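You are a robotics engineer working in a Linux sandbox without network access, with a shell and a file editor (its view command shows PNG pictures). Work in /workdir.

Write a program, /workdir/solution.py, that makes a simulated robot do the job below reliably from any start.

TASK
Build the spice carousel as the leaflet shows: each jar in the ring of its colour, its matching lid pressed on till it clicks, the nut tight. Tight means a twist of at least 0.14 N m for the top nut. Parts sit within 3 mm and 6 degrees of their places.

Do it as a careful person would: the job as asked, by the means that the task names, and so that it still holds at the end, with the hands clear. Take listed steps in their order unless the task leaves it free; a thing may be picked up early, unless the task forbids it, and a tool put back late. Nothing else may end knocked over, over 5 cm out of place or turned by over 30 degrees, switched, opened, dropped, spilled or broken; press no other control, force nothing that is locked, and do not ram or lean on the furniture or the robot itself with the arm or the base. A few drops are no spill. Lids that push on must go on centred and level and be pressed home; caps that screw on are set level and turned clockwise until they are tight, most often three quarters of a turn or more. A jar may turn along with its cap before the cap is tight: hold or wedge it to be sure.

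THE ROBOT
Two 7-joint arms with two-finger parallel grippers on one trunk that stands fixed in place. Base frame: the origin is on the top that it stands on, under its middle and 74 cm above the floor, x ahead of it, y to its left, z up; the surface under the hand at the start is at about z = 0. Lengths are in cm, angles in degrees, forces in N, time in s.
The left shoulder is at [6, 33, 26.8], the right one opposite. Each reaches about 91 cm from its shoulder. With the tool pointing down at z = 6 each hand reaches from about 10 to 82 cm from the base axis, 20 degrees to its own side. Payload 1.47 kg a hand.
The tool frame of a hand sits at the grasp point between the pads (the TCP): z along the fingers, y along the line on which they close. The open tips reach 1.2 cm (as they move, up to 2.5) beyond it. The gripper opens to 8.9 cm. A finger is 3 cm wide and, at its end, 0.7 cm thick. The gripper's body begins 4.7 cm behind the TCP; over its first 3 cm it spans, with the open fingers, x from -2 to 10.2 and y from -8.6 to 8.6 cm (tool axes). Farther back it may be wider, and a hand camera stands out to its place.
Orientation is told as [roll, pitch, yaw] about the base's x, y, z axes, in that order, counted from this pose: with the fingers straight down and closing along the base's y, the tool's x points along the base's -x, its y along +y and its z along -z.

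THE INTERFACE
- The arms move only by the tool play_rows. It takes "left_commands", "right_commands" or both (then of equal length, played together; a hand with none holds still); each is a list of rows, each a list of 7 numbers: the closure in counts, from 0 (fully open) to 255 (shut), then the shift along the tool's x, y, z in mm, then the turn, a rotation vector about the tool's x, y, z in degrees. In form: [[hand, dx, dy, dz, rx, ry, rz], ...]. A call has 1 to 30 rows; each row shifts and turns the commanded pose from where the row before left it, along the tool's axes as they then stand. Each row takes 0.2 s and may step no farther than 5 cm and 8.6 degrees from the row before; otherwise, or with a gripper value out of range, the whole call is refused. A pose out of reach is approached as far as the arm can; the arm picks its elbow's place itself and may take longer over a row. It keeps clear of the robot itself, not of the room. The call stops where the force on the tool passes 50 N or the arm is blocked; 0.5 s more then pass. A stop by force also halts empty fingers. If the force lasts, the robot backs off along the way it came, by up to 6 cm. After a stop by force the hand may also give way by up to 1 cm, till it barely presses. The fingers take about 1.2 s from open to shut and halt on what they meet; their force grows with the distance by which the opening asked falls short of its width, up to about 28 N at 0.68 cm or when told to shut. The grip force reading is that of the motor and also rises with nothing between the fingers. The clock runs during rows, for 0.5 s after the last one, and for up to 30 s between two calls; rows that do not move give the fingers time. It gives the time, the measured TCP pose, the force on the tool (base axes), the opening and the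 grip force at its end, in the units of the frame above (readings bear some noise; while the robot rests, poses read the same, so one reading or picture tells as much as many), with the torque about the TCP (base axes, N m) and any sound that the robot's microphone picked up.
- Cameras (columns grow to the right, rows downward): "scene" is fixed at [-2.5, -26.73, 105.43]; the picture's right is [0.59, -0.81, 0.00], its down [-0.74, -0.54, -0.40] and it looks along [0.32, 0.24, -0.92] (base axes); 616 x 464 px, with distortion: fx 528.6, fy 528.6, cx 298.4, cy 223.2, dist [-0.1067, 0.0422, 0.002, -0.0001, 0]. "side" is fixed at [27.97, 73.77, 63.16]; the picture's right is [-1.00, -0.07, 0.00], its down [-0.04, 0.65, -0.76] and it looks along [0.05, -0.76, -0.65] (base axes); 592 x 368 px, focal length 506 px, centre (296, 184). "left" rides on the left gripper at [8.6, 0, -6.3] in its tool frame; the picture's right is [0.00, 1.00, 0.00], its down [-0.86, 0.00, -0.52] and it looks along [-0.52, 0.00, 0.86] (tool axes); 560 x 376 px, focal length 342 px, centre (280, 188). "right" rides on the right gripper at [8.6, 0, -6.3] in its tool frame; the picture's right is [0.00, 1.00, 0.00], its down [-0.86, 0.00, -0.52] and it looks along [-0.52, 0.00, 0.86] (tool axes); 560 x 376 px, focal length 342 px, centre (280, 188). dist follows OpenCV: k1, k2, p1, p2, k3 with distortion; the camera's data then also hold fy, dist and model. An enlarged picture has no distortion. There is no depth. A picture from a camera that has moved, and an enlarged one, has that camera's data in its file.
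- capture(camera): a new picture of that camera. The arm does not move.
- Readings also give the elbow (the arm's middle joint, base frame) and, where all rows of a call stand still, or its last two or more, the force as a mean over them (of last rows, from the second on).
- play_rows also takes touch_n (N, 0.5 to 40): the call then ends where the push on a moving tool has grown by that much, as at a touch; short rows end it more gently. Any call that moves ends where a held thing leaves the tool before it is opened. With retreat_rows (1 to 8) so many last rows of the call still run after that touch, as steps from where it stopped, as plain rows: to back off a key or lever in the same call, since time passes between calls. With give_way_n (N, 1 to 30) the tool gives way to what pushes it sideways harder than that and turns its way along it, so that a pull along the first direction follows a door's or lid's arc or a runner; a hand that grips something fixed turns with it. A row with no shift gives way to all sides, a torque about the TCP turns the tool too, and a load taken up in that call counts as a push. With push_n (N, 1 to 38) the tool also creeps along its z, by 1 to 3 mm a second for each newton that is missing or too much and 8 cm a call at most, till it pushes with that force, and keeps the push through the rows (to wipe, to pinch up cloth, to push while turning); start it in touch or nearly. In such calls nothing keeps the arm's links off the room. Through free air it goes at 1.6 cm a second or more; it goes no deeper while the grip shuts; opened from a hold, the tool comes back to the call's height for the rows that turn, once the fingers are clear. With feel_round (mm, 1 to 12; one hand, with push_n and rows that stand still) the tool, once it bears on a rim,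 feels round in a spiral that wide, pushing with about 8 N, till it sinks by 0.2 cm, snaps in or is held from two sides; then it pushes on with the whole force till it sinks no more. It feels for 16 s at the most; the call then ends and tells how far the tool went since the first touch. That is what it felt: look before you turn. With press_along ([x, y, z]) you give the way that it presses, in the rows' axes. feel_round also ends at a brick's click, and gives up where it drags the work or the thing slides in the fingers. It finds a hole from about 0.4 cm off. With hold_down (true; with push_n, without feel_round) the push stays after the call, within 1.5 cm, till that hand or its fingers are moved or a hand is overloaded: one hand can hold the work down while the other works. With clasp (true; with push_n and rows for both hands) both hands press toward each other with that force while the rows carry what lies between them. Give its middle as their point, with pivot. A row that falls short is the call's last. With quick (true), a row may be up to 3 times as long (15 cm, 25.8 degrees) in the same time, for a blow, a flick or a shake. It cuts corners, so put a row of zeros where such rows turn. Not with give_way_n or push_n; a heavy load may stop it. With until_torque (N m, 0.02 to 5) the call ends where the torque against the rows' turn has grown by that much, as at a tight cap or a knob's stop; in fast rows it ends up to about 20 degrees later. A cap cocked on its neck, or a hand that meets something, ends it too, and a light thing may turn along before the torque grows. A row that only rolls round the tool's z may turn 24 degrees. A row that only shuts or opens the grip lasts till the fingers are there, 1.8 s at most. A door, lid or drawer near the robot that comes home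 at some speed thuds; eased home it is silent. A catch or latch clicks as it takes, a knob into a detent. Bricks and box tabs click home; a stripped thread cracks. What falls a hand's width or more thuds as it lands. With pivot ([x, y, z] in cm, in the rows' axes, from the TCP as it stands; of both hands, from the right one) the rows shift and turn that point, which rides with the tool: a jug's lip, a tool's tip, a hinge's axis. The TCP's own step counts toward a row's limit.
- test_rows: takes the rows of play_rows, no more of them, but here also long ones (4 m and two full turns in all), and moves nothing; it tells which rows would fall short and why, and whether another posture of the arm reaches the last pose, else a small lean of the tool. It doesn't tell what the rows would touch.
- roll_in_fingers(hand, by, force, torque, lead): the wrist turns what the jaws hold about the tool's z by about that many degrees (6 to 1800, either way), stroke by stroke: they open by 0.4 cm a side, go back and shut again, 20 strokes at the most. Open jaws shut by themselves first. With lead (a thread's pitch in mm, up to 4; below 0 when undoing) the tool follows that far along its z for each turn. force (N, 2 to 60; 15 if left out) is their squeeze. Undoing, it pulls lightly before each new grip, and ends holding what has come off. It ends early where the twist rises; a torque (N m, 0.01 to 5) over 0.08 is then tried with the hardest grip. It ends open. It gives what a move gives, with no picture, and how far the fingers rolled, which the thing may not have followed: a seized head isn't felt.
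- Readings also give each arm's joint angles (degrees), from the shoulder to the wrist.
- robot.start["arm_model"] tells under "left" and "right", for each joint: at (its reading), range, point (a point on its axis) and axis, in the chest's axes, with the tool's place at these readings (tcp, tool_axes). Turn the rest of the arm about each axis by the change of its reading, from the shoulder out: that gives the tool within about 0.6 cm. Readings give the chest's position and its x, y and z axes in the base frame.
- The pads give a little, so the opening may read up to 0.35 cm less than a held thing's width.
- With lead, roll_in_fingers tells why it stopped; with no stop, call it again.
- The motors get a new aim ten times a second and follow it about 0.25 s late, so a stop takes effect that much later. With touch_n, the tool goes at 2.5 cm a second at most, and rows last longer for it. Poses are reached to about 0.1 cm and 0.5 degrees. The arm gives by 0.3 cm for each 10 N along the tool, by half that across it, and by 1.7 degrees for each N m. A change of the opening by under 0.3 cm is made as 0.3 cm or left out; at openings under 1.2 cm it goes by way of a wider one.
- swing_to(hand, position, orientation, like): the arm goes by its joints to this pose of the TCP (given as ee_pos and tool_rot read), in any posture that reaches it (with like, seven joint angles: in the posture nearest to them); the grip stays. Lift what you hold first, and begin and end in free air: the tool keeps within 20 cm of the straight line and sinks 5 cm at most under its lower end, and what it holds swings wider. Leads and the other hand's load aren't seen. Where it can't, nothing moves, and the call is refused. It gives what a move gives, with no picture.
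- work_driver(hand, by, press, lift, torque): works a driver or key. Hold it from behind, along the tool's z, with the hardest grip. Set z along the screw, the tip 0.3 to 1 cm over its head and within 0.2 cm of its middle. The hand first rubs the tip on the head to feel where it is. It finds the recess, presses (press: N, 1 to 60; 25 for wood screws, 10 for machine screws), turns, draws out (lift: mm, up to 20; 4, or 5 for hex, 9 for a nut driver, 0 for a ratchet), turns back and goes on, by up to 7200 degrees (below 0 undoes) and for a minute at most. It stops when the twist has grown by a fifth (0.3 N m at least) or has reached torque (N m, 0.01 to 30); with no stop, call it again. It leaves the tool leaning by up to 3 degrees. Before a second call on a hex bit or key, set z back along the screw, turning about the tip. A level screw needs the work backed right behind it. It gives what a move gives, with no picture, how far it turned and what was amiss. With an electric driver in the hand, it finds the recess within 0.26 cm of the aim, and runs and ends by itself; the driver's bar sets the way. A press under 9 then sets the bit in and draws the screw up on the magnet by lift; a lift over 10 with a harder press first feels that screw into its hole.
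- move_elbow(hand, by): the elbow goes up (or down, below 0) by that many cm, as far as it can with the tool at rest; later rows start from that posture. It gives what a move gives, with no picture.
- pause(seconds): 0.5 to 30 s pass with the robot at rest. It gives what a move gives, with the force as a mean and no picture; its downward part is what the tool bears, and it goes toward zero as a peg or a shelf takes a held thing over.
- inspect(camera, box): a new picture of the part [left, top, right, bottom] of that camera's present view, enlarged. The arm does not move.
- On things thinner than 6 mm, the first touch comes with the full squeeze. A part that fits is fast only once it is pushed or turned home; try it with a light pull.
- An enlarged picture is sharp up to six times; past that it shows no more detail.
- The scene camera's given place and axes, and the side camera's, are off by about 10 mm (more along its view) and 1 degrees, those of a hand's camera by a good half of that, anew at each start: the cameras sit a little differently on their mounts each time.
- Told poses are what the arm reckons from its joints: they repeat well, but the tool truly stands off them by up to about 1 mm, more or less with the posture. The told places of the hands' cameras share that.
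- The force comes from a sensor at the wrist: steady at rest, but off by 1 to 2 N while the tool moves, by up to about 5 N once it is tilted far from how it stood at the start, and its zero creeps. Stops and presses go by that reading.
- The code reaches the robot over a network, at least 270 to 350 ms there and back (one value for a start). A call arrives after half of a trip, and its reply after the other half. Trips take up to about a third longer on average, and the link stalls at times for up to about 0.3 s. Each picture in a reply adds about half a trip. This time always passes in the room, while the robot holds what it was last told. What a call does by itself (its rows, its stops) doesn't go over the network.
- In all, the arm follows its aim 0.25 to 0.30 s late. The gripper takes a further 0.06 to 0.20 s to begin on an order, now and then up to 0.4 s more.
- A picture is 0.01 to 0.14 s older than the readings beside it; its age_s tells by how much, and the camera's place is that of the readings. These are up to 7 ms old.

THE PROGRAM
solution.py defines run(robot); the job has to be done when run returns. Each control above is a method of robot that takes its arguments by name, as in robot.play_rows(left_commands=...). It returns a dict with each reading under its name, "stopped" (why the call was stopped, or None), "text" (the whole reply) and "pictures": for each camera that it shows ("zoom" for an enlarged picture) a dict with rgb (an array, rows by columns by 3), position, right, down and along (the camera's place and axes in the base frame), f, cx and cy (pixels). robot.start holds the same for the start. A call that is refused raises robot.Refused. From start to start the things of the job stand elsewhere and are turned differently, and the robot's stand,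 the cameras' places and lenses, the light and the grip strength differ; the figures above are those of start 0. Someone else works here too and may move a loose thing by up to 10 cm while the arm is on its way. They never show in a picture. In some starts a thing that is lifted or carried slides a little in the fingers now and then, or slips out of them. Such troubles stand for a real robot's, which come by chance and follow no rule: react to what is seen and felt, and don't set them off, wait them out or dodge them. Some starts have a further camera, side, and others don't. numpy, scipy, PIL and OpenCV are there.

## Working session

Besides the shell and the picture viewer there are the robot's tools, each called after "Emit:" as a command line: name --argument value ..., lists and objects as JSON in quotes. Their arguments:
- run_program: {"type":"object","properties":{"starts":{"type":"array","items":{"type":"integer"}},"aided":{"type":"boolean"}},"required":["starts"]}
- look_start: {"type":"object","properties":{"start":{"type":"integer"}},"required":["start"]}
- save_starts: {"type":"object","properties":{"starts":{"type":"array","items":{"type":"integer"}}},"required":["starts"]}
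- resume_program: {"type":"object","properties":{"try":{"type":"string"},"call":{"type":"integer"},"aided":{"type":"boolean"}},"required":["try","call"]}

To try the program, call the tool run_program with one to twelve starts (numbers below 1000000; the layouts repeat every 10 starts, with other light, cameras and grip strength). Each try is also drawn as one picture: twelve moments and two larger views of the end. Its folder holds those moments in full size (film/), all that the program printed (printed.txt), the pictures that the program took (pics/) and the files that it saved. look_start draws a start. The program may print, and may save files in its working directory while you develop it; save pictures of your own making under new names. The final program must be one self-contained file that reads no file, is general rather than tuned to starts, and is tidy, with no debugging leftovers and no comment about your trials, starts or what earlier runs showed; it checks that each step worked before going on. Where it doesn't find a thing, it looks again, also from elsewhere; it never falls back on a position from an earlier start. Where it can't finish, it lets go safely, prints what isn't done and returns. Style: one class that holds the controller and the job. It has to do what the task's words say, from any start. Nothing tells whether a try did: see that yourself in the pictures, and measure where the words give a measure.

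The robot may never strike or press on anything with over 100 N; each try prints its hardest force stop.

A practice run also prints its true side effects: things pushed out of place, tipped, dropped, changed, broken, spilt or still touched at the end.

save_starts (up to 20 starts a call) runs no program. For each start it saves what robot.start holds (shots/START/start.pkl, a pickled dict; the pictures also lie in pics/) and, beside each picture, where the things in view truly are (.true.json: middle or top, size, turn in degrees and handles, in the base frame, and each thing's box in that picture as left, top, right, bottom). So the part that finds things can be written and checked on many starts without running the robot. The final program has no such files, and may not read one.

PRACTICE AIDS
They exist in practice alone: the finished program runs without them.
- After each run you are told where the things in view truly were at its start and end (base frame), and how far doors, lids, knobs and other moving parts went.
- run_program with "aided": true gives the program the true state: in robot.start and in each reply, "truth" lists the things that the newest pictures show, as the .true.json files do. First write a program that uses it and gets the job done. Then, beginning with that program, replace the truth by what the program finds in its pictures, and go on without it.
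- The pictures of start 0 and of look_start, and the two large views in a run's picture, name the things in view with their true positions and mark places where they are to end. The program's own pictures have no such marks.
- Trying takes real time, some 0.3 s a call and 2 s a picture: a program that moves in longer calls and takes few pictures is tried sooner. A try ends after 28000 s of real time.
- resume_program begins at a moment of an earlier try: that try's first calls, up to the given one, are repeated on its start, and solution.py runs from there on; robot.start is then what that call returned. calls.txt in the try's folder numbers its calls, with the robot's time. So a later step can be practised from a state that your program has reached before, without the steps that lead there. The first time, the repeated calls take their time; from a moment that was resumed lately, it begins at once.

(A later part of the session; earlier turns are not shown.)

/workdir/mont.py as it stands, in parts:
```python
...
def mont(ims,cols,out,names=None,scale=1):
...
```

Emit:
run_program --starts '[72,73,74,75,76,77,78,79,80,81,82,83]' --aided false

```text
start 72: the program ran to its end; ended at 1289 s after 565 calls; force stops 0; side effects: none; picture: runs/026_start72/film.png
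truly, at the start (base frame, cm): carousel foot middle [36.2, -11.8, 8.4], turned 98.0 degrees; thrust washer middle [18.3, -32.5, 0.9], turned -96.0 degrees; spice turntable middle [32.9, -42.3, 2.4], turned -96.0 degrees; bamboo sleeve middle [17.0, -40.6, 4.6], turned -96.0 degrees; cayenne jar middle [36.4, 7.1, 4.4], turned -90.0 degrees; mace jar middle [28.8, 14.7, 4.4], turned -90.0 degrees; turmeric jar middle [42.8, 0.3, 4.0], turned 64.0 degrees; thyme jar middle [12.8, 9.2, 4.0], turned 36.0 degrees; poppy jar middle [28.8, 7.1, 4.4], turned -90.0 degrees; sumac jar middle [44.0, 14.7, 4.4], turned -90.0 degrees; nigella jar middle [21.4, 10.6, 4.4], turned -19.0 degrees; sesame jar middle [37.1, 13.6, 4.4], turned 125.0 degrees; top nut middle [16.2, -48.0, 2.2], turned -96.0 degrees; red jar lid middle [28.8, 22.3, 1.2], turned -90.0 degrees; orange jar lid middle [44.0, 29.9, 1.2], turned -90.0 degrees; yellow jar lid middle [35.3, 22.9, 1.2], turned -157.0 degrees
truly, at the end (base frame, cm): carousel foot middle [36.2, -11.8, 8.4], turned 98.0 degrees; thrust washer middle [36.2, -11.9, 2.3], turned -89.0 degrees; spice turntable middle [36.2, -11.9, 4.8], turned -116.0 degrees; bamboo sleeve middle [36.2, -11.9, 11.0], turned -99.0 degrees; cayenne jar middle [28.8, -8.3, 7.6], turned -115.0 degrees; mace jar middle [28.4, -14.6, 7.6], turned -72.0 degrees; turmeric jar middle [32.5, -19.4, 7.6], turned 116.0 degrees; thyme jar middle [38.9, -19.8, 7.6], turned 80.0 degrees; poppy jar middle [43.7, -15.6, 7.6], turned 135.0 degrees; sumac jar middle [44.1, -9.1, 7.6], turned -70.0 degrees; nigella jar middle [39.9, -4.5, 7.6], turned 22.0 degrees; sesame jar middle [33.6, -4.1, 7.6], turned 74.0 degrees; top nut middle [36.2, -11.8, 17.1], turned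 -90.0 degrees; red jar lid middle [28.8, -8.3, 11.4], turned -101.0 degrees; orange jar lid middle [28.4, -14.6, 11.4], turned -28.0 degrees; yellow jar lid middle [32.5, -19.4, 11.4], turned -114.0 degrees
Trying again, as the fingers met something beside the green lid.
The carousel is built.

start 73: the program ran to its end; ended at 1334 s after 560 calls; force stops 0; side effects: none; picture: runs/026_start73/film.png
truly, at the start (base frame, cm): carousel foot middle [39.1, -1.8, 8.4], turned -59.0 degrees; thrust washer middle [23.4, -30.8, 0.9], turned -164.0 degrees; spice turntable middle [40.0, -32.8, 2.4], turned -92.0 degrees; bamboo sleeve middle [13.8, -21.0, 4.2], turned -137.0 degrees; cayenne jar middle [41.4, 17.1, 4.4], turned -90.0 degrees; mace jar middle [33.8, 24.7, 4.4], turned -90.0 degrees; turmeric jar middle [50.1, 17.8, 4.4], turned 171.0 degrees; thyme jar middle [25.9, 19.6, 4.4], turned 120.0 degrees; poppy jar middle [33.8, 17.1, 4.4], turned -90.0 degrees; sumac jar middle [49.0, 24.7, 4.4], turned -90.0 degrees; nigella jar middle [16.0, 17.9, 4.0], turned 111.0 degrees; sesame jar middle [42.8, 25.2, 4.4], turned -75.0 degrees; top nut middle [23.7, -39.6, 2.2], turned -92.0 degrees; red jar lid middle [33.8, 32.3, 1.2], turned -90.0 degrees; orange jar lid middle [49.0, 39.9, 1.2], turned -90.0 degrees; yellow jar lid middle [41.4, 32.3, 1.2], turned -90.0 degrees
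truly, at the end (base frame, cm): carousel foot middle [30.5, -5.1, 8.4], turned -57.0 degrees; spice turntable middle [30.5, -5.2, 4.8], turned -85.0 degrees; bamboo sleeve middle [30.5, -5.2, 11.0], turned -136.0 degrees; cayenne jar middle [22.3, -6.0, 7.6], turned -80.0 degrees; mace jar middle [25.3, -11.6, 7.6], turned -46.0 degrees; turmeric jar middle [31.4, -13.5, 7.6], turned -137.0 degrees; thyme jar middle [36.9, -10.5, 7.6], turned 173.0 degrees; poppy jar middle [38.8, -4.3, 7.6], turned -43.0 degrees; sumac jar middle [35.9, 1.2, 7.6], turned 144.0 degrees; nigella jar middle [29.7, 3.0, 7.6], turned 163.0 degrees; sesame jar middle [24.1, 0.2, 7.6], turned 3.0 degrees; top nut middle [30.5, -5.1, 17.1], turned -90.0 degrees; red jar lid middle [22.3, -6.0, 11.4], turned -167.0 degrees; orange jar lid middle [25.3, -11.6, 11.4], turned -27.0 degrees; yellow jar lid middle [31.4, -13.5, 11.4], turned -45.0 degrees; green jar lid middle [36.9, -10.5, 11.4], turned -35.0 degrees
The carousel is built.

start 74: the program ran to its end; ended at 1145 s after 502 calls; force stops 0; side effects: none; picture: runs/026_start74/film.png
truly, at the start (base frame, cm): carousel foot middle [41.4, -14.3, 8.4], turned 84.0 degrees; thrust washer middle [23.2, -33.9, 0.9], turned -67.0 degrees; spice turntable middle [40.0, -37.5, 2.4], turned -88.0 degrees; bamboo sleeve middle [16.0, -34.3, 4.2], turned 135.0 degrees; cayenne jar middle [41.4, 7.1, 4.4], turned -90.0 degrees; mace jar middle [31.7, 0.6, 4.0], turned 3.0 degrees; turmeric jar middle [49.0, 7.1, 4.4], turned -90.0 degrees; thyme jar middle [10.8, 4.8, 4.0], turned 125.0 degrees; poppy jar middle [35.4, 11.0, 4.4], turned -173.0 degrees; sumac jar middle [49.0, 14.7, 4.4], turned -90.0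 degrees; nigella jar middle [11.0, 12.6, 4.0], turned 39.0 degrees; sesame jar middle [41.4, 14.7, 4.4], turned -90.0 degrees; top nut middle [24.2, -45.5, 2.2], turned -88.0 degrees; red jar lid middle [33.8, 22.3, 1.2], turned -90.0 degrees; orange jar lid middle [49.0, 29.9, 1.2], turned -90.0 degrees; yellow jar lid middle [41.4, 22.3, 1.2], turned -90.0 degrees
truly, at the end (base frame, cm): carousel foot middle [41.3, -14.4, 8.4], turned 83.0 degrees; thrust washer middle [41.4, -14.5, 2.3], turned -68.0 degrees; spice turntable middle [41.4, -14.5, 4.8], turned -88.0 degrees; bamboo sleeve middle [41.4, -14.5, 11.0], turned 133.0 degrees; cayenne jar middle [33.2, -14.8, 7.6], turned -74.0 degrees; mace jar middle [35.8, -20.5, 7.6], turned -57.0 degrees; turmeric jar middle [41.6, -22.8, 7.6], turned -40.0 degrees; thyme jar middle [47.5, -20.2, 7.6], turned -132.0 degrees; poppy jar middle [49.7, -14.2, 7.6], turned -132.0 degrees; sumac jar middle [46.9, -8.4, 7.6], turned 130.0 degrees; nigella jar middle [41.0, -6.3, 7.6], turned 85.0 degrees; sesame jar middle [35.3, -8.9, 7.6], turned -141.0 degrees; top nut middle [41.3, -14.4, 17.1], turned -83.0 degrees; red jar lid middle [33.2, -14.8, 11.4], turned -50.0 degrees; orange jar lid middle [35.8, -20.5, 11.4], turned -15.0 degrees; yellow jar lid middle [41.6, -22.8, 11.4], turned -49.0 degrees
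The carousel is built.

start 75: the program ran to its end; ended at 1197 s after 532 calls; force stops 0; side effects: none; picture: runs/026_start75/film.png
truly, at the start (base frame, cm): carousel foot middle [37.8, -8.6, 8.4], turned 170.0 degrees; thrust washer middle [22.5, -32.9, 0.9], turned -92.0 degrees; spice turntable middle [37.8, -41.8, 2.4], turned -92.0 degrees; bamboo sleeve middle [21.7, -39.6, 4.6], turned -81.0 degrees; cayenne jar middle [41.4, 7.1, 4.4], turned -90.0 degrees; mace jar middle [33.0, 15.8, 4.4], turned -155.0 degrees; turmeric jar middle [49.1, 5.5, 4.4], turned -87.0 degrees; thyme jar middle [25.9, 6.4, 4.4], turned 1.0 degrees; poppy jar middle [32.2, 7.6, 4.4], turned 178.0 degrees; sumac jar middle [48.8, 12.0, 4.4], turned -26.0 degrees; nigella jar middle [17.7, 17.7, 4.0], turned -95.0 degrees; sesame jar middle [41.4, 14.7, 4.4], turned -90.0 degrees; top nut middle [21.5, -48.6, 2.2], turned -92.0 degrees; red jar lid middle [33.8, 22.3, 1.2], turned -90.0 degrees; orange jar lid middle [49.0, 29.9, 1.2], turned -90.0 degrees; yellow jar lid middle [42.4, 22.2, 1.2], turned 125.0 degrees
truly, at the end (base frame, cm): carousel foot middle [37.7, -8.7, 8.4], turned 169.0 degrees; spice turntable middle [37.8, -8.7, 4.8], turned -87.0 degrees; bamboo sleeve middle [37.8, -8.7, 11.0], turned -85.0 degrees; cayenne jar middle [29.6, -9.3, 7.6], turned -90.0 degrees; mace jar middle [32.3, -15.0, 7.6], turned 99.0 degrees; turmeric jar middle [38.3, -17.1, 7.6], turned -37.0 degrees; thyme jar middle [44.0, -14.3, 7.6], turned 30.0 degrees; poppy jar middle [46.1, -8.3, 7.6], turned -141.0 degrees; sumac jar middle [43.3, -2.5, 7.6], turned -165.0 degrees; nigella jar middle [37.3, -0.5, 7.6], turned -51.0 degrees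; sesame jar middle [31.6, -3.3, 7.6], turned -140.0 degrees; top nut middle [37.7, -8.7, 17.1], turned -91.0 degrees; red jar lid middle [29.6, -9.3, 11.4], turned -103.0 degrees; orange jar lid middle [32.3, -15.0, 11.4], turned 1.0 degrees; yellow jar lid middle [38.3, -17.1, 11.4], turned 139.0 degrees; green jar lid middle [44.0, -14.3, 11.4], turned -59.0 degrees
Trying again, as the orange jar is not where it was.
The carousel is built.

start 76: the program ran to its end; ended at 1181 s after 513 calls; force stops 0; side effects: none; picture: runs/026_start76/film.png
truly, at the start (base frame, cm): carousel foot middle [41.8, -14.2, 8.4], turned -176.0 degrees; thrust washer middle [16.2, -26.6, 0.5], turned -52.0 degrees; spice turntable middle [41.4, -38.0, 2.4], turned -90.0 degrees; bamboo sleeve middle [15.1, -40.3, 4.2], turned -13.0 degrees; cayenne jar middle [43.0, 0.5, 4.0], turned 72.0 degrees; mace jar middle [28.3, 0.5, 4.0], turned 49.0 degrees; turmeric jar middle [49.0, 7.1, 4.4], turned -90.0 degrees; thyme jar middle [30.0, 21.4, 4.4], turned 83.0 degrees; poppy jar middle [32.8, 14.5, 4.4], turned 51.0 degrees; sumac jar middle [49.0, 14.7, 4.4], turned -90.0 degrees; nigella jar middle [15.7, 8.1, 4.0], turned -29.0 degrees; sesame jar middle [40.0, 9.1, 4.4], turned 101.0 degrees; top nut middle [25.4, -45.5, 2.2], turned -90.0 degrees; red jar lid middle [37.0, 23.1, 1.2], turned 1.0 degrees; orange jar lid middle [49.0, 29.9, 1.2], turned -90.0 degrees; yellow jar lid middle [42.2, 15.7, 1.2], turned -86.0 degrees
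truly, at the end (base frame, cm): carousel foot middle [41.6, -14.1, 8.4], turned -175.0 degrees; thrust washer middle [41.6, -14.1, 2.3], turned -47.0 degrees; spice turntable middle [41.7, -14.1, 4.8], turned -85.0 degrees; bamboo sleeve middle [41.7, -14.1, 11.0], turned -9.0 degrees; cayenne jar middle [33.4, -15.0, 7.6], turned 50.0 degrees; mace jar middle [36.3, -20.5, 7.6], turned 95.0 degrees; turmeric jar middle [42.4, -22.5, 7.6], turned 6.0 degrees; thyme jar middle [48.1, -19.5, 7.6], turned 130.0 degrees; poppy jar middle [50.0, -13.5, 7.6], turned 97.0 degrees; sumac jar middle [47.0, -7.7, 7.6], turned 136.0 degrees; nigella jar middle [40.9, -6.0, 7.6], turned 16.0 degrees; sesame jar middle [35.4, -8.9, 7.6], turned 55.0 degrees; top nut middle [41.6, -14.1, 17.1], turned -84.0 degrees; red jar lid middle [33.4, -15.0, 11.4], turned 43.0 degrees; orange jar lid middle [36.3, -20.5, 11.4], turned -29.0 degrees; yellow jar lid middle [42.4, -22.5, 11.4], turned -40.0 degrees
The carousel is built.

start 77: the program ran to its end; ended at 1205 s after 540 calls; force stops 0; side effects: none; picture: runs/026_start77/film.png
truly, at the start (base frame, cm): carousel foot middle [32.2, -10.3, 8.4], turned 124.0 degrees; thrust washer middle [25.2, -33.5, 0.9], turned 77.0 degrees; spice turntable middle [41.4, -38.0, 2.4], turned -90.0 degrees; bamboo sleeve middle [14.7, -28.1, 4.2], turned 140.0 degrees; cayenne jar middle [41.4, 7.1, 4.4], turned -90.0 degrees; mace jar middle [33.8, 14.7, 4.4], turned -90.0 degrees; turmeric jar middle [49.0, 7.1, 4.4], turned -90.0 degrees; thyme jar middle [25.9, 22.3, 4.4], turned 47.0 degrees; poppy jar middle [34.5, 5.6, 4.4], turned -152.0 degrees; sumac jar middle [49.0, 14.7, 4.4], turned -90.0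 degrees; nigella jar middle [12.1, 5.3, 4.0], turned 57.0 degrees; sesame jar middle [41.4, 14.7, 4.4], turned -90.0 degrees; top nut middle [25.4, -45.5, 2.2], turned -90.0 degrees; red jar lid middle [33.8, 22.3, 1.2], turned -90.0 degrees; orange jar lid middle [49.0, 29.9, 1.2], turned -90.0 degrees; yellow jar lid middle [41.4, 22.3, 1.2], turned -90.0 degrees
truly, at the end (base frame, cm): carousel foot middle [38.6, -13.6, 8.4], turned 127.0 degrees; spice turntable middle [38.7, -13.6, 4.8], turned -84.0 degrees; bamboo sleeve middle [38.7, -13.6, 11.0], turned 142.0 degrees; cayenne jar middle [30.5, -14.5, 7.6], turned -87.0 degrees; mace jar middle [33.5, -20.1, 7.6], turned -41.0 degrees; turmeric jar middle [39.5, -22.0, 7.6], turned -36.0 degrees; thyme jar middle [45.1, -19.0, 7.6], turned 96.0 degrees; poppy jar middle [47.0, -12.8, 7.6], turned -106.0 degrees; sumac jar middle [44.0, -7.2, 7.6], turned 143.0 degrees; nigella jar middle [37.9, -5.4, 7.6], turned 106.0 degrees; sesame jar middle [32.3, -8.4, 7.6], turned -137.0 degrees; top nut middle [38.6, -13.6, 17.1], turned -87.0 degrees; red jar lid middle [30.5, -14.5, 11.4], turned -93.0 degrees; orange jar lid middle [33.5, -20.1, 11.4], turned -26.0 degrees; yellow jar lid middle [39.5, -22.0, 11.4], turned -49.0 degrees; green jar lid middle [45.1, -19.0, 11.4], turned -60.0 degrees
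The carousel is built.

start 78: the program ran to its end; ended at 1208 s after 516 calls; force stops 0; side effects: none; picture: runs/026_start78/film.png
truly, at the start (base frame, cm): carousel foot middle [34.8, -13.8, 8.4], turned 57.0 degrees; thrust washer middle [25.3, -31.4, 0.9], turned -89.0 degrees; spice turntable middle [41.1, -39.3, 2.4], turned -89.0 degrees; bamboo sleeve middle [24.4, -42.6, 4.6], turned 174.0 degrees; cayenne jar middle [41.4, 7.1, 4.4], turned -90.0 degrees; mace jar middle [35.3, 13.5, 4.4], turned 18.0 degrees; turmeric jar middle [38.2, 0.5, 4.0], turned -163.0 degrees; thyme jar middle [28.4, 15.3, 4.4], turned 88.0 degrees; poppy jar middle [33.8, 7.1, 4.4], turned -90.0 degrees; sumac jar middle [49.0, 14.7, 4.4], turned -90.0 degrees; nigella jar middle [15.0, 7.2, 4.0], turned -121.0 degrees; sesame jar middle [41.4, 14.7, 4.4], turned -90.0 degrees; top nut middle [25.2, -47.1, 2.2], turned -89.0 degrees; red jar lid middle [37.9, 23.9, 1.2], turned 91.0 degrees; orange jar lid middle [49.0, 29.9, 1.2], turned -90.0 degrees; yellow jar lid middle [47.1, 21.5, 1.2], turned -124.0 degrees
truly, at the end (base frame, cm): carousel foot middle [34.8, -13.6, 8.4], turned 58.0 degrees; thrust washer middle [34.9, -13.6, 2.3], turned -92.0 degrees; spice turntable middle [34.9, -13.6, 4.8], turned -85.0 degrees; bamboo sleeve middle [34.9, -13.6, 11.0], turned 176.0 degrees; cayenne jar middle [26.7, -14.4, 7.6], turned -87.0 degrees; mace jar middle [29.6, -20.1, 7.6], turned 65.0 degrees; turmeric jar middle [35.7, -22.0, 7.6], turned -115.0 degrees; thyme jar middle [41.3, -19.0, 7.6], turned 142.0 degrees; poppy jar middle [43.2, -12.9, 7.6], turned 141.0 degrees; sumac jar middle [40.2, -7.3, 7.6], turned -48.0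 degrees; nigella jar middle [34.1, -5.5, 7.6], turned -65.0 degrees; sesame jar middle [28.6, -8.4, 7.6], turned -134.0 degrees; top nut middle [34.8, -13.6, 17.1], turned -84.0 degrees; red jar lid middle [26.7, -14.4, 11.4], turned 134.0 degrees; orange jar lid middle [29.6, -20.1, 11.4], turned -29.0 degrees; yellow jar lid middle [35.7, -22.0, 11.4], turned -77.0 degrees
The carousel is built.

start 79: the program ran to its end; ended at 1147 s after 496 calls; force stops 0; side effects: none; picture: runs/026_start79/film.png
truly, at the start (base frame, cm): carousel foot middle [34.5, -13.2, 8.4], turned 85.0 degrees; thrust washer middle [23.8, -35.0, 0.9], turned -121.0 degrees; spice turntable middle [40.8, -42.4, 2.4], turned -88.0 degrees; bamboo sleeve middle [27.1, -45.2, 4.6], turned -85.0 degrees; cayenne jar middle [48.4, -4.4, 4.0], turned 148.0 degrees; mace jar middle [33.8, 9.7, 4.4], turned -90.0 degrees; turmeric jar middle [49.4, 3.2, 4.4], turned -120.0 degrees; thyme jar middle [9.1, 10.6, 4.0], turned -104.0 degrees; poppy jar middle [36.6, 2.5, 4.4], turned -141.0 degrees; sumac jar middle [49.0, 9.7, 4.4], turned -90.0 degrees; nigella jar middle [15.9, 0.8, 4.0], turned 76.0 degrees; sesame jar middle [42.5, 11.7, 4.4], turned -103.0 degrees; top nut middle [25.2, -50.6, 2.2], turned -88.0 degrees; red jar lid middle [33.8, 17.3, 1.2], turned -90.0 degrees; orange jar lid middle [49.0, 24.9, 1.2], turned -90.0 degrees; yellow jar lid middle [41.3, 18.4, 1.2], turned -170.0 degrees
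truly, at the end (base frame, cm): carousel foot middle [34.5, -13.2, 8.4], turned 85.0 degrees; thrust washer middle [34.5, -13.2, 2.3], turned -127.0 degrees; spice turntable middle [34.5, -13.2, 4.8], turned -69.0 degrees; bamboo sleeve middle [34.5, -13.2, 11.0], turned -85.0 degrees; cayenne jar middle [26.8, -16.2, 7.6], turned 170.0 degrees; mace jar middle [31.1, -20.8, 7.6], turned -44.0 degrees; turmeric jar middle [37.5, -21.0, 7.6], turned -72.0 degrees; thyme jar middle [42.2, -16.7, 7.6], turned -38.0 degrees; poppy jar middle [42.4, -10.2, 7.6], turned 67.0 degrees; sumac jar middle [38.0, -5.6, 7.6], turned -23.0 degrees; nigella jar middle [31.6, -5.5, 7.6], turned 98.0 degrees; sesame jar middle [27.0, -9.9, 7.6], turned -155.0 degrees; top nut middle [34.5, -13.2, 17.1], turned -87.0 degrees; red jar lid middle [26.8, -16.2, 11.4], turned -89.0 degrees; orange jar lid middle [31.1, -20.8, 11.4], turned -12.0 degrees; yellow jar lid middle [37.5, -21.0, 11.4], turned -117.0 degrees
The carousel is built.

start 80: the program ran to its end; ended at 1185 s after 513 calls; force stops 0; side effects: none; picture: runs/026_start80/film.png
truly, at the start (base frame, cm): carousel foot middle [39.9, -11.7, 8.4], turned -7.0 degrees; thrust washer middle [24.8, -33.3, 0.9], turned 152.0 degrees; spice turntable middle [41.4, -38.0, 2.4], turned -90.0 degrees; bamboo sleeve middle [16.9, -37.0, 4.2], turned 164.0 degrees; cayenne jar middle [42.0, 15.4, 4.4], turned 90.0 degrees; mace jar middle [33.8, 14.7, 4.4], turned -90.0 degrees; turmeric jar middle [49.5, 5.5, 4.4], turned -97.0 degrees; thyme jar middle [9.4, 23.6, 4.0], turned -93.0 degrees; poppy jar middle [34.8, 7.9, 4.4], turned 1.0 degrees; sumac jar middle [49.9, 11.7, 4.4], turned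 83.0 degrees; nigella jar middle [13.3, 4.9, 4.0], turned -7.0 degrees; sesame jar middle [33.8, 0.4, 4.0], turned 113.0 degrees; top nut middle [25.4, -45.5, 2.2], turned -90.0 degrees; red jar lid middle [33.8, 22.3, 1.2], turned -90.0 degrees; orange jar lid middle [49.0, 29.9, 1.2], turned -90.0 degrees; yellow jar lid middle [41.4, 22.3, 1.2], turned -90.0 degrees
truly, at the end (base frame, cm): carousel foot middle [31.3, -14.3, 8.4], turned -12.0 degrees; thrust washer middle [31.3, -14.4, 2.3], turned 154.0 degrees; spice turntable middle [31.3, -14.4, 4.8], turned -86.0 degrees; bamboo sleeve middle [31.3, -14.4, 11.0], turned 164.0 degrees; cayenne jar middle [23.1, -14.9, 7.6], turned 97.0 degrees; mace jar middle [25.9, -20.6, 7.6], turned -58.0 degrees; turmeric jar middle [31.9, -22.7, 7.6], turned -55.0 degrees; thyme jar middle [37.5, -19.9, 7.6], turned -39.0 degrees; poppy jar middle [39.7, -13.9, 7.6], turned -130.0 degrees; sumac jar middle [36.9, -8.2, 7.6], turned 126.0 degrees; nigella jar middle [30.8, -6.1, 7.6], turned 45.0 degrees; sesame jar middle [25.2, -8.9, 7.6], turned 80.0 degrees; top nut middle [31.3, -14.3, 17.1], turned -87.0 degrees; red jar lid middle [23.1, -14.9, 11.4], turned -103.0 degrees; orange jar lid middle [25.9, -20.6, 11.4], turned -28.0 degrees; yellow jar lid middle [31.9, -22.7, 11.4], turned -41.0 degrees
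The carousel is built.

start 81: the program ran to its end; ended at 1228 s after 530 calls; force stops 0; side effects: none; picture: runs/026_start81/film.png
truly, at the start (base frame, cm): carousel foot middle [34.9, -15.0, 8.4], turned 111.0 degrees; thrust washer middle [7.6, -44.8, 0.5], turned -179.0 degrees; spice turntable middle [36.4, -43.0, 2.4], turned -90.0 degrees; bamboo sleeve middle [19.2, -41.7, 4.6], turned -106.0 degrees; cayenne jar middle [36.4, 2.1, 4.4], turned -90.0 degrees; mace jar middle [28.8, 9.7, 4.4], turned -90.0 degrees; turmeric jar middle [44.0, 2.1, 4.4], turned -90.0 degrees; thyme jar middle [20.7, 12.7, 4.4], turned 156.0 degrees; poppy jar middle [28.8, 2.1, 4.4], turned -90.0 degrees; sumac jar middle [44.0, 9.7, 4.4], turned -90.0 degrees; nigella jar middle [9.9, 11.2, 4.0], turned 5.0 degrees; sesame jar middle [36.4, 9.7, 4.4], turned -90.0 degrees; top nut middle [20.4, -50.5, 2.2], turned -90.0 degrees; red jar lid middle [28.8, 17.3, 1.2], turned -90.0 degrees; orange jar lid middle [44.0, 24.9, 1.2], turned -90.0 degrees; yellow jar lid middle [36.4, 17.3, 1.2], turned -90.0 degrees
truly, at the end (base frame, cm): carousel foot middle [34.9, -15.1, 8.4], turned 111.0 degrees; thrust washer middle [34.9, -15.1, 2.3], turned -119.0 degrees; spice turntable middle [34.9, -15.1, 4.8], turned -90.0 degrees; bamboo sleeve middle [34.9, -15.1, 11.0], turned -113.0 degrees; cayenne jar middle [26.5, -15.1, 7.6], turned -100.0 degrees; mace jar middle [29.0, -21.0, 7.6], turned -48.0 degrees; turmeric jar middle [34.8, -23.5, 7.6], turned -39.0 degrees; thyme jar middle [40.8, -21.1, 7.6], turned -157.0 degrees; poppy jar middle [43.3, -15.2, 7.6], turned 138.0 degrees; sumac jar middle [40.8, -9.3, 7.6], turned -51.0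 degrees; nigella jar middle [35.0, -6.9, 7.6], turned 48.0 degrees; sesame jar middle [29.1, -9.3, 7.6], turned -141.0 degrees; top nut middle [34.9, -15.1, 17.1], turned -82.0 degrees; red jar lid middle [26.5, -15.1, 11.4], turned -38.0 degrees; orange jar lid middle [29.0, -21.0, 11.4], turned -33.0 degrees; yellow jar lid middle [34.8, -23.5, 11.4], turned -85.0 degrees
The carousel is built.

start 82: the program ran to its end; ended at 1400 s after 615 calls; force stops 0; side effects: none; picture: runs/026_start82/film.png
truly, at the start (base frame, cm): carousel foot middle [36.2, -11.8, 8.4], turned 98.0 degrees; thrust washer middle [18.3, -32.5, 0.9], turned -96.0 degrees; spice turntable middle [32.9, -42.3, 2.4], turned -96.0 degrees; bamboo sleeve middle [17.0, -40.6, 4.6], turned -96.0 degrees; cayenne jar middle [36.4, 7.1, 4.4], turned -90.0 degrees; mace jar middle [28.8, 14.7, 4.4], turned -90.0 degrees; turmeric jar middle [42.8, 0.2, 4.0], turned 64.0 degrees; thyme jar middle [12.8, 9.2, 4.0], turned 36.0 degrees; poppy jar middle [28.8, 7.1, 4.4], turned -90.0 degrees; sumac jar middle [44.0, 14.7, 4.4], turned -90.0 degrees; nigella jar middle [21.4, 10.6, 4.4], turned -19.0 degrees; sesame jar middle [37.1, 13.6, 4.4], turned 125.0 degrees; top nut middle [16.2, -48.1, 2.2], turned -96.0 degrees; red jar lid middle [28.8, 22.3, 1.2], turned -90.0 degrees; orange jar lid middle [44.0, 29.9, 1.2], turned -90.0 degrees; yellow jar lid middle [35.3, 22.9, 1.2], turned -157.0 degrees
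truly, at the end (base frame, cm): carousel foot middle [36.1, -11.8, 8.4], turned 97.0 degrees; thrust washer middle [36.2, -11.9, 2.3], turned -95.0 degrees; spice turntable middle [36.2, -11.9, 4.8], turned -96.0 degrees; bamboo sleeve middle [36.2, -11.9, 11.0], turned -100.0 degrees; cayenne jar middle [28.0, -11.2, 7.6], turned -100.0 degrees; mace jar middle [29.8, -17.3, 7.6], turned -51.0 degrees; turmeric jar middle [35.4, -20.2, 7.6], turned -1.0 degrees; thyme jar middle [41.5, -18.4, 7.6], turned 39.0 degrees; poppy jar middle [44.5, -12.8, 7.6], turned -72.0 degrees; sumac jar middle [42.6, -6.7, 7.6], turned -51.0 degrees; nigella jar middle [37.0, -3.8, 7.6], turned 28.0 degrees; sesame jar middle [31.0, -5.5, 7.6], turned 78.0 degrees; top nut middle [36.1, -11.8, 17.1], turned -36.0 degrees; red jar lid middle [28.0, -11.2, 11.4], turned -81.0 degrees; orange jar lid middle [29.8, -17.3, 11.4], turned -8.0 degrees; yellow jar lid middle [35.4, -20.2, 11.4], turned -113.0 degrees
Trying again, as the washer slipped out of the fingers.
Trying again, as the fingers missed the nut.
The carousel is built.

start 83: the program ran to its end; ended at 1343 s after 598 calls; force stops 0; side effects: none; picture: runs/026_start83/film.png
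truly, at the start (base frame, cm): carousel foot middle [39.1, -1.8, 8.4], turned -59.0 degrees; thrust washer middle [23.4, -30.8, 0.9], turned -164.0 degrees; spice turntable middle [40.0, -32.8, 2.4], turned -92.0 degrees; bamboo sleeve middle [13.8, -21.0, 4.2], turned -137.0 degrees; cayenne jar middle [41.4, 17.1, 4.4], turned -90.0 degrees; mace jar middle [33.8, 24.7, 4.4], turned -90.0 degrees; turmeric jar middle [50.1, 17.8, 4.4], turned 171.0 degrees; thyme jar middle [25.9, 19.6, 4.4], turned 120.0 degrees; poppy jar middle [33.8, 17.1, 4.4], turned -90.0 degrees; sumac jar middle [49.0, 24.7, 4.4], turned -90.0 degrees; nigella jar middle [16.0, 17.9, 4.0], turned 111.0 degrees; sesame jar middle [42.8, 25.2, 4.4], turned -75.0 degrees; top nut middle [23.7, -39.6, 2.2], turned -92.0 degrees; red jar lid middle [33.8, 32.3, 1.2], turned -90.0 degrees; orange jar lid middle [49.0, 39.9, 1.2], turned -90.0 degrees; yellow jar lid middle [41.4, 32.3, 1.2], turned -90.0 degrees
truly, at the end (base frame, cm): carousel foot middle [39.1, -1.7, 8.4], turned -61.0 degrees; thrust washer middle [39.1, -1.8, 2.3], turned 141.0 degrees; spice turntable middle [39.1, -1.8, 4.8], turned -137.0 degrees; bamboo sleeve middle [39.1, -1.8, 11.0], turned -122.0 degrees; cayenne jar middle [33.5, 4.3, 7.6], turned -32.0 degrees; mace jar middle [30.9, -1.5, 7.6], turned -140.0 degrees; turmeric jar middle [32.9, -7.4, 7.6], turned -162.0 degrees; thyme jar middle [38.7, -10.2, 7.6], turned 142.0 degrees; poppy jar middle [44.7, -8.0, 7.6], turned -97.0 degrees; sumac jar middle [47.4, -2.2, 7.6], turned -13.0 degrees; nigella jar middle [45.3, 3.8, 7.6], turned -10.0 degrees; sesame jar middle [39.5, 6.4, 7.6], turned -125.0 degrees; top nut middle [39.1, -1.7, 17.1],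 turned -90.0 degrees; red jar lid middle [33.5, 4.3, 11.4], turned -77.0 degrees; orange jar lid middle [30.9, -1.5, 11.4], turned -79.0 degrees; yellow jar lid middle [32.9, -7.4, 11.4], turned -43.0 degrees
Trying again, as the washer slipped out of the fingers.
Trying again, as the blue jar slipped out of the fingers.
The carousel is built.
```

```bash
cd /workdir; cmp solution.py final_a.py && echo same; ls runs/026_start82 runs/026_start82/film; head -c 700 runs/026_start82/calls.txt; echo; grep -n 'roll_in' runs/026_start82/calls.txt | cut -c1-260; grep -c -i 'snap' runs/026_start*/calls.txt
```

```text
same
runs/026_start82:
calls.txt
film
film.png
pics
printed.txt
solution.py

runs/026_start82/film:
00_0s.png
01_41s.png
02_96s.png
03_121s.png
04_183s.png
05_259s.png
06_372s.png
07_638s.png
08_879s.png
09_1032s.png
10_1213s.png
11_1400s.png
1 0.2 s test_rows
2 4.9 s play_rows
3 6.9 s play_rows
4 7.3 s capture
5 9.8 s play_rows
6 10.2 s capture
7 12.7 s play_rows
8 13.2 s capture
9 15.7 s play_rows
10 16.0 s capture
11 18.4 s play_rows
12 18.8 s capture
13 22.2 s play_rows
14 22.6 s capture
15 25.9 s play_rows
16 26.3 s capture
17 26.8 s test_rows
18 29.6 s play_rows
19 33.5 s play_rows
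20 33.9 s capture
21 37.1 s play_rows
22 37.6 s capture
23 40.6 s play_rows
24 41.0 s capture
25 44.6 s play_rows
26 44.9 s capture
27 48.0 s play_rows
28 48.4 s capture
29 52.9 s play_rows
30 53.4 s capture
31 56.6 s play_rows
32 57.0 s capture
33 76.8 s play_rows
34 77.2 s test_rows
35 78.5 s play_rows
36 78.9 s capture
37 79.4 s test_rows
38 8
219:219 486.7 s roll_in_fingers
220:220 542.6 s roll_in_fingers
221:221 605.6 s roll_in_fingers
runs/026_start72/calls.txt:0
runs/026_start73/calls.txt:0
runs/026_start74/calls.txt:0
runs/026_start75/calls.txt:0
runs/026_start76/calls.txt:0
runs/026_start77/calls.txt:0
runs/026_start78/calls.txt:0
runs/026_start79/calls.txt:0
runs/026_start80/calls.txt:0
runs/026_start81/calls.txt:0
runs/026_start82/calls.txt:0
runs/026_start83/calls.txt:0
```

View /workdir/runs/026_start82/film.png

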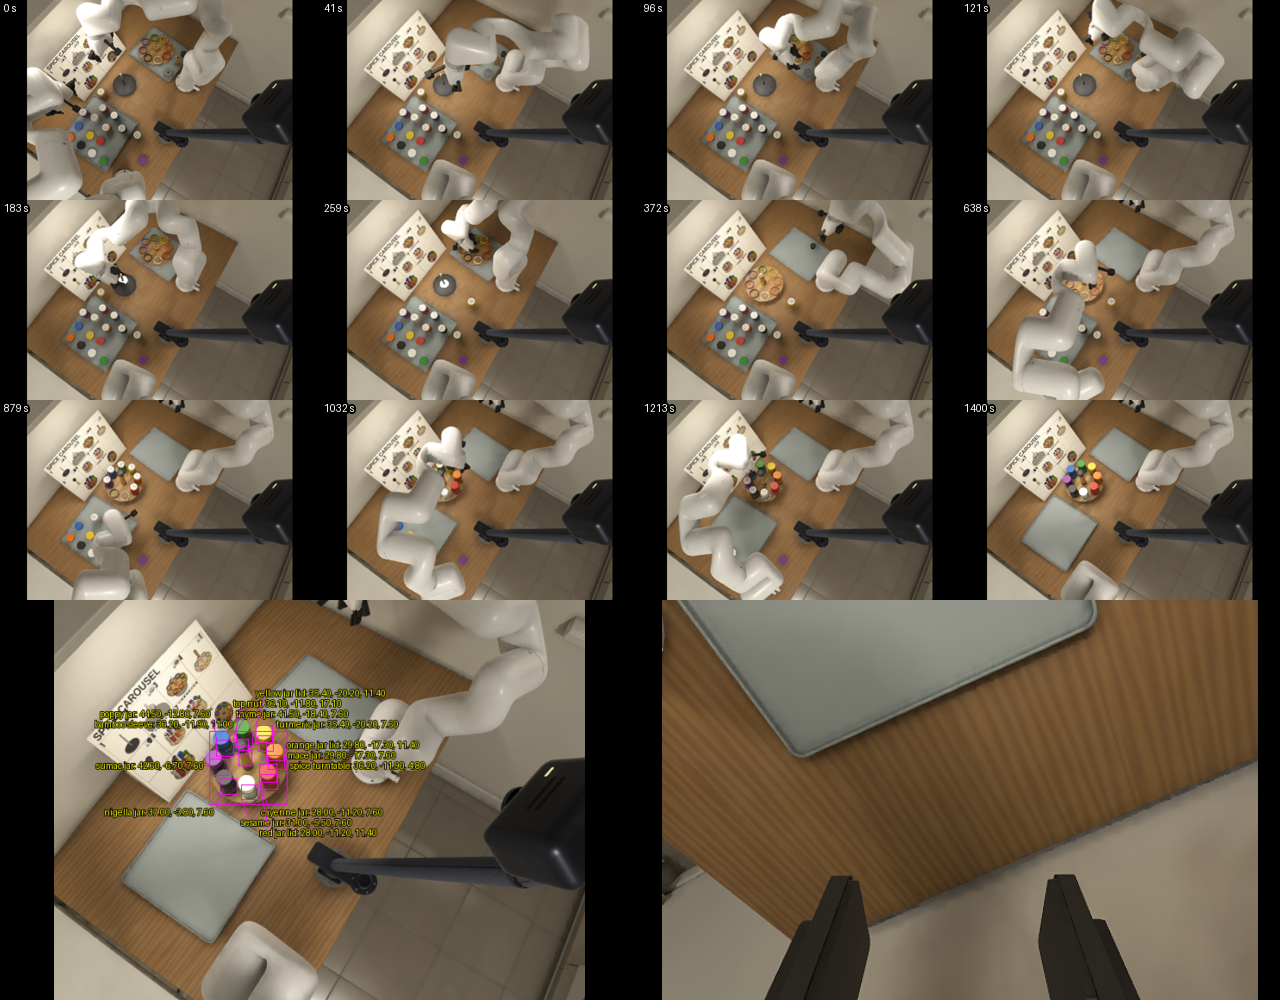

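```bash
cd /workdir && cmp solution.py final_a.py && echo same && wc -l solution.py && python3 lint.py; ls runs | grep 026; ls runs/026_start73 runs/026_start73/film; cat mont.py; for d in runs/026_start*; do echo "== $d"; cat $d/printed.txt; done
```

```text
same
1436 solution.py
unused globals ['run']
unused methods ['__init__'] dups []
unused fields []
unknown self. set()
longest [(130, 877), (130, 595), (129, 879), (129, 873), (129, 849), (129, 830), (129, 447), (129, 359), (129, 142), (127, 1072), (127, 934), (127, 575)]
blank runs []
[]
026_start72
026_start73
026_start74
026_start75
026_start76
026_start77
026_start78
026_start79
026_start80
026_start81
026_start82
026_start83
runs/026_start73:
calls.txt
film
film.png
pics
printed.txt
solution.py

runs/026_start73/film:
00_0s.png
01_40s.png
02_84s.png
03_125s.png
04_185s.png
05_259s.png
06_333s.png
07_587s.png
08_810s.png
09_1058s.png
10_1177s.png
11_1334s.png
import sys,pickle,cv2,numpy as np
def mont(ims,cols,out,names=None,scale=1):
    ims=[cv2.resize(i,None,fx=scale,fy=scale,interpolation=cv2.INTER_AREA if scale<1 else cv2.INTER_CUBIC) for i in ims]
    H=max(i.shape[0] for i in ims);W=max(i.shape[1] for i in ims)
    o=np.zeros((H*((len(ims)+cols-1)//cols),W*cols,3),np.uint8)
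    for k,i in enumerate(ims):
        y,x=(k//cols)*H,(k%cols)*W
        o[y:y+i.shape[0],x:x+i.shape[1]]=i
        if names: cv2.putText(o,str(names[k]),(x+4,y+16),0,.55,(0,255,0),1)
    cv2.imwrite(out,o[...,::-1])
if __name__=='__main__':
    P=pickle.load(open(sys.argv[1],'rb')); n=sys.argv[4:] or list(P)
    mont([P[k]['rgb'] for k in n],int(sys.argv[3]),sys.argv[2],n)
== runs/026_start72
Trying again, as the fingers met something beside the green lid.
The carousel is built.
== runs/026_start73
The carousel is built.
== runs/026_start74
The carousel is built.
== runs/026_start75
Trying again, as the orange jar is not where it was.
The carousel is built.
== runs/026_start76
The carousel is built.
== runs/026_start77
The carousel is built.
== runs/026_start78
The carousel is built.
== runs/026_start79
The carousel is built.
== runs/026_start80
The carousel is built.
== runs/026_start81
The carousel is built.
== runs/026_start82
Trying again, as the washer slipped out of the fingers.
Trying again, as the fingers missed the nut.
The carousel is built.
== runs/026_start83
Trying again, as the washer slipped out of the fingers.
Trying again, as the blue jar slipped out of the fingers.
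The carousel is built.
```

```bash
cd /workdir && python3 - <<'E'
import glob,cv2
from mont import mont
ims=[];n=[]
for d in sorted(glob.glob('runs/026_start*')):
    f=sorted(glob.glob(d+'/film/11_*.png'))[0]
    im=cv2.imread(f)[...,::-1]
    print(f,im.shape)
    ims.append(im);n.append(d[-2:])
mont(ims[:6],3,'/tmp/end_a.png',n[:6],1)
mont(ims[6:],3,'/tmp/end_b.png',n[6:],1)
E
```

```text
runs/026_start72/film/11_1289s.png (400, 640, 3)
runs/026_start73/film/11_1334s.png (400, 640, 3)
runs/026_start74/film/11_1145s.png (400, 640, 3)
runs/026_start75/film/11_1197s.png (400, 640, 3)
runs/026_start76/film/11_1181s.png (400, 640, 3)
runs/026_start77/film/11_1205s.png (400, 640, 3)
runs/026_start78/film/11_1208s.png (400, 640, 3)
runs/026_start79/film/11_1147s.png (400, 640, 3)
runs/026_start80/film/11_1185s.png (400, 640, 3)
runs/026_start81/film/11_1228s.png (400, 640, 3)
runs/026_start82/film/11_1400s.png (400, 640, 3)
runs/026_start83/film/11_1343s.png (400, 640, 3)
```

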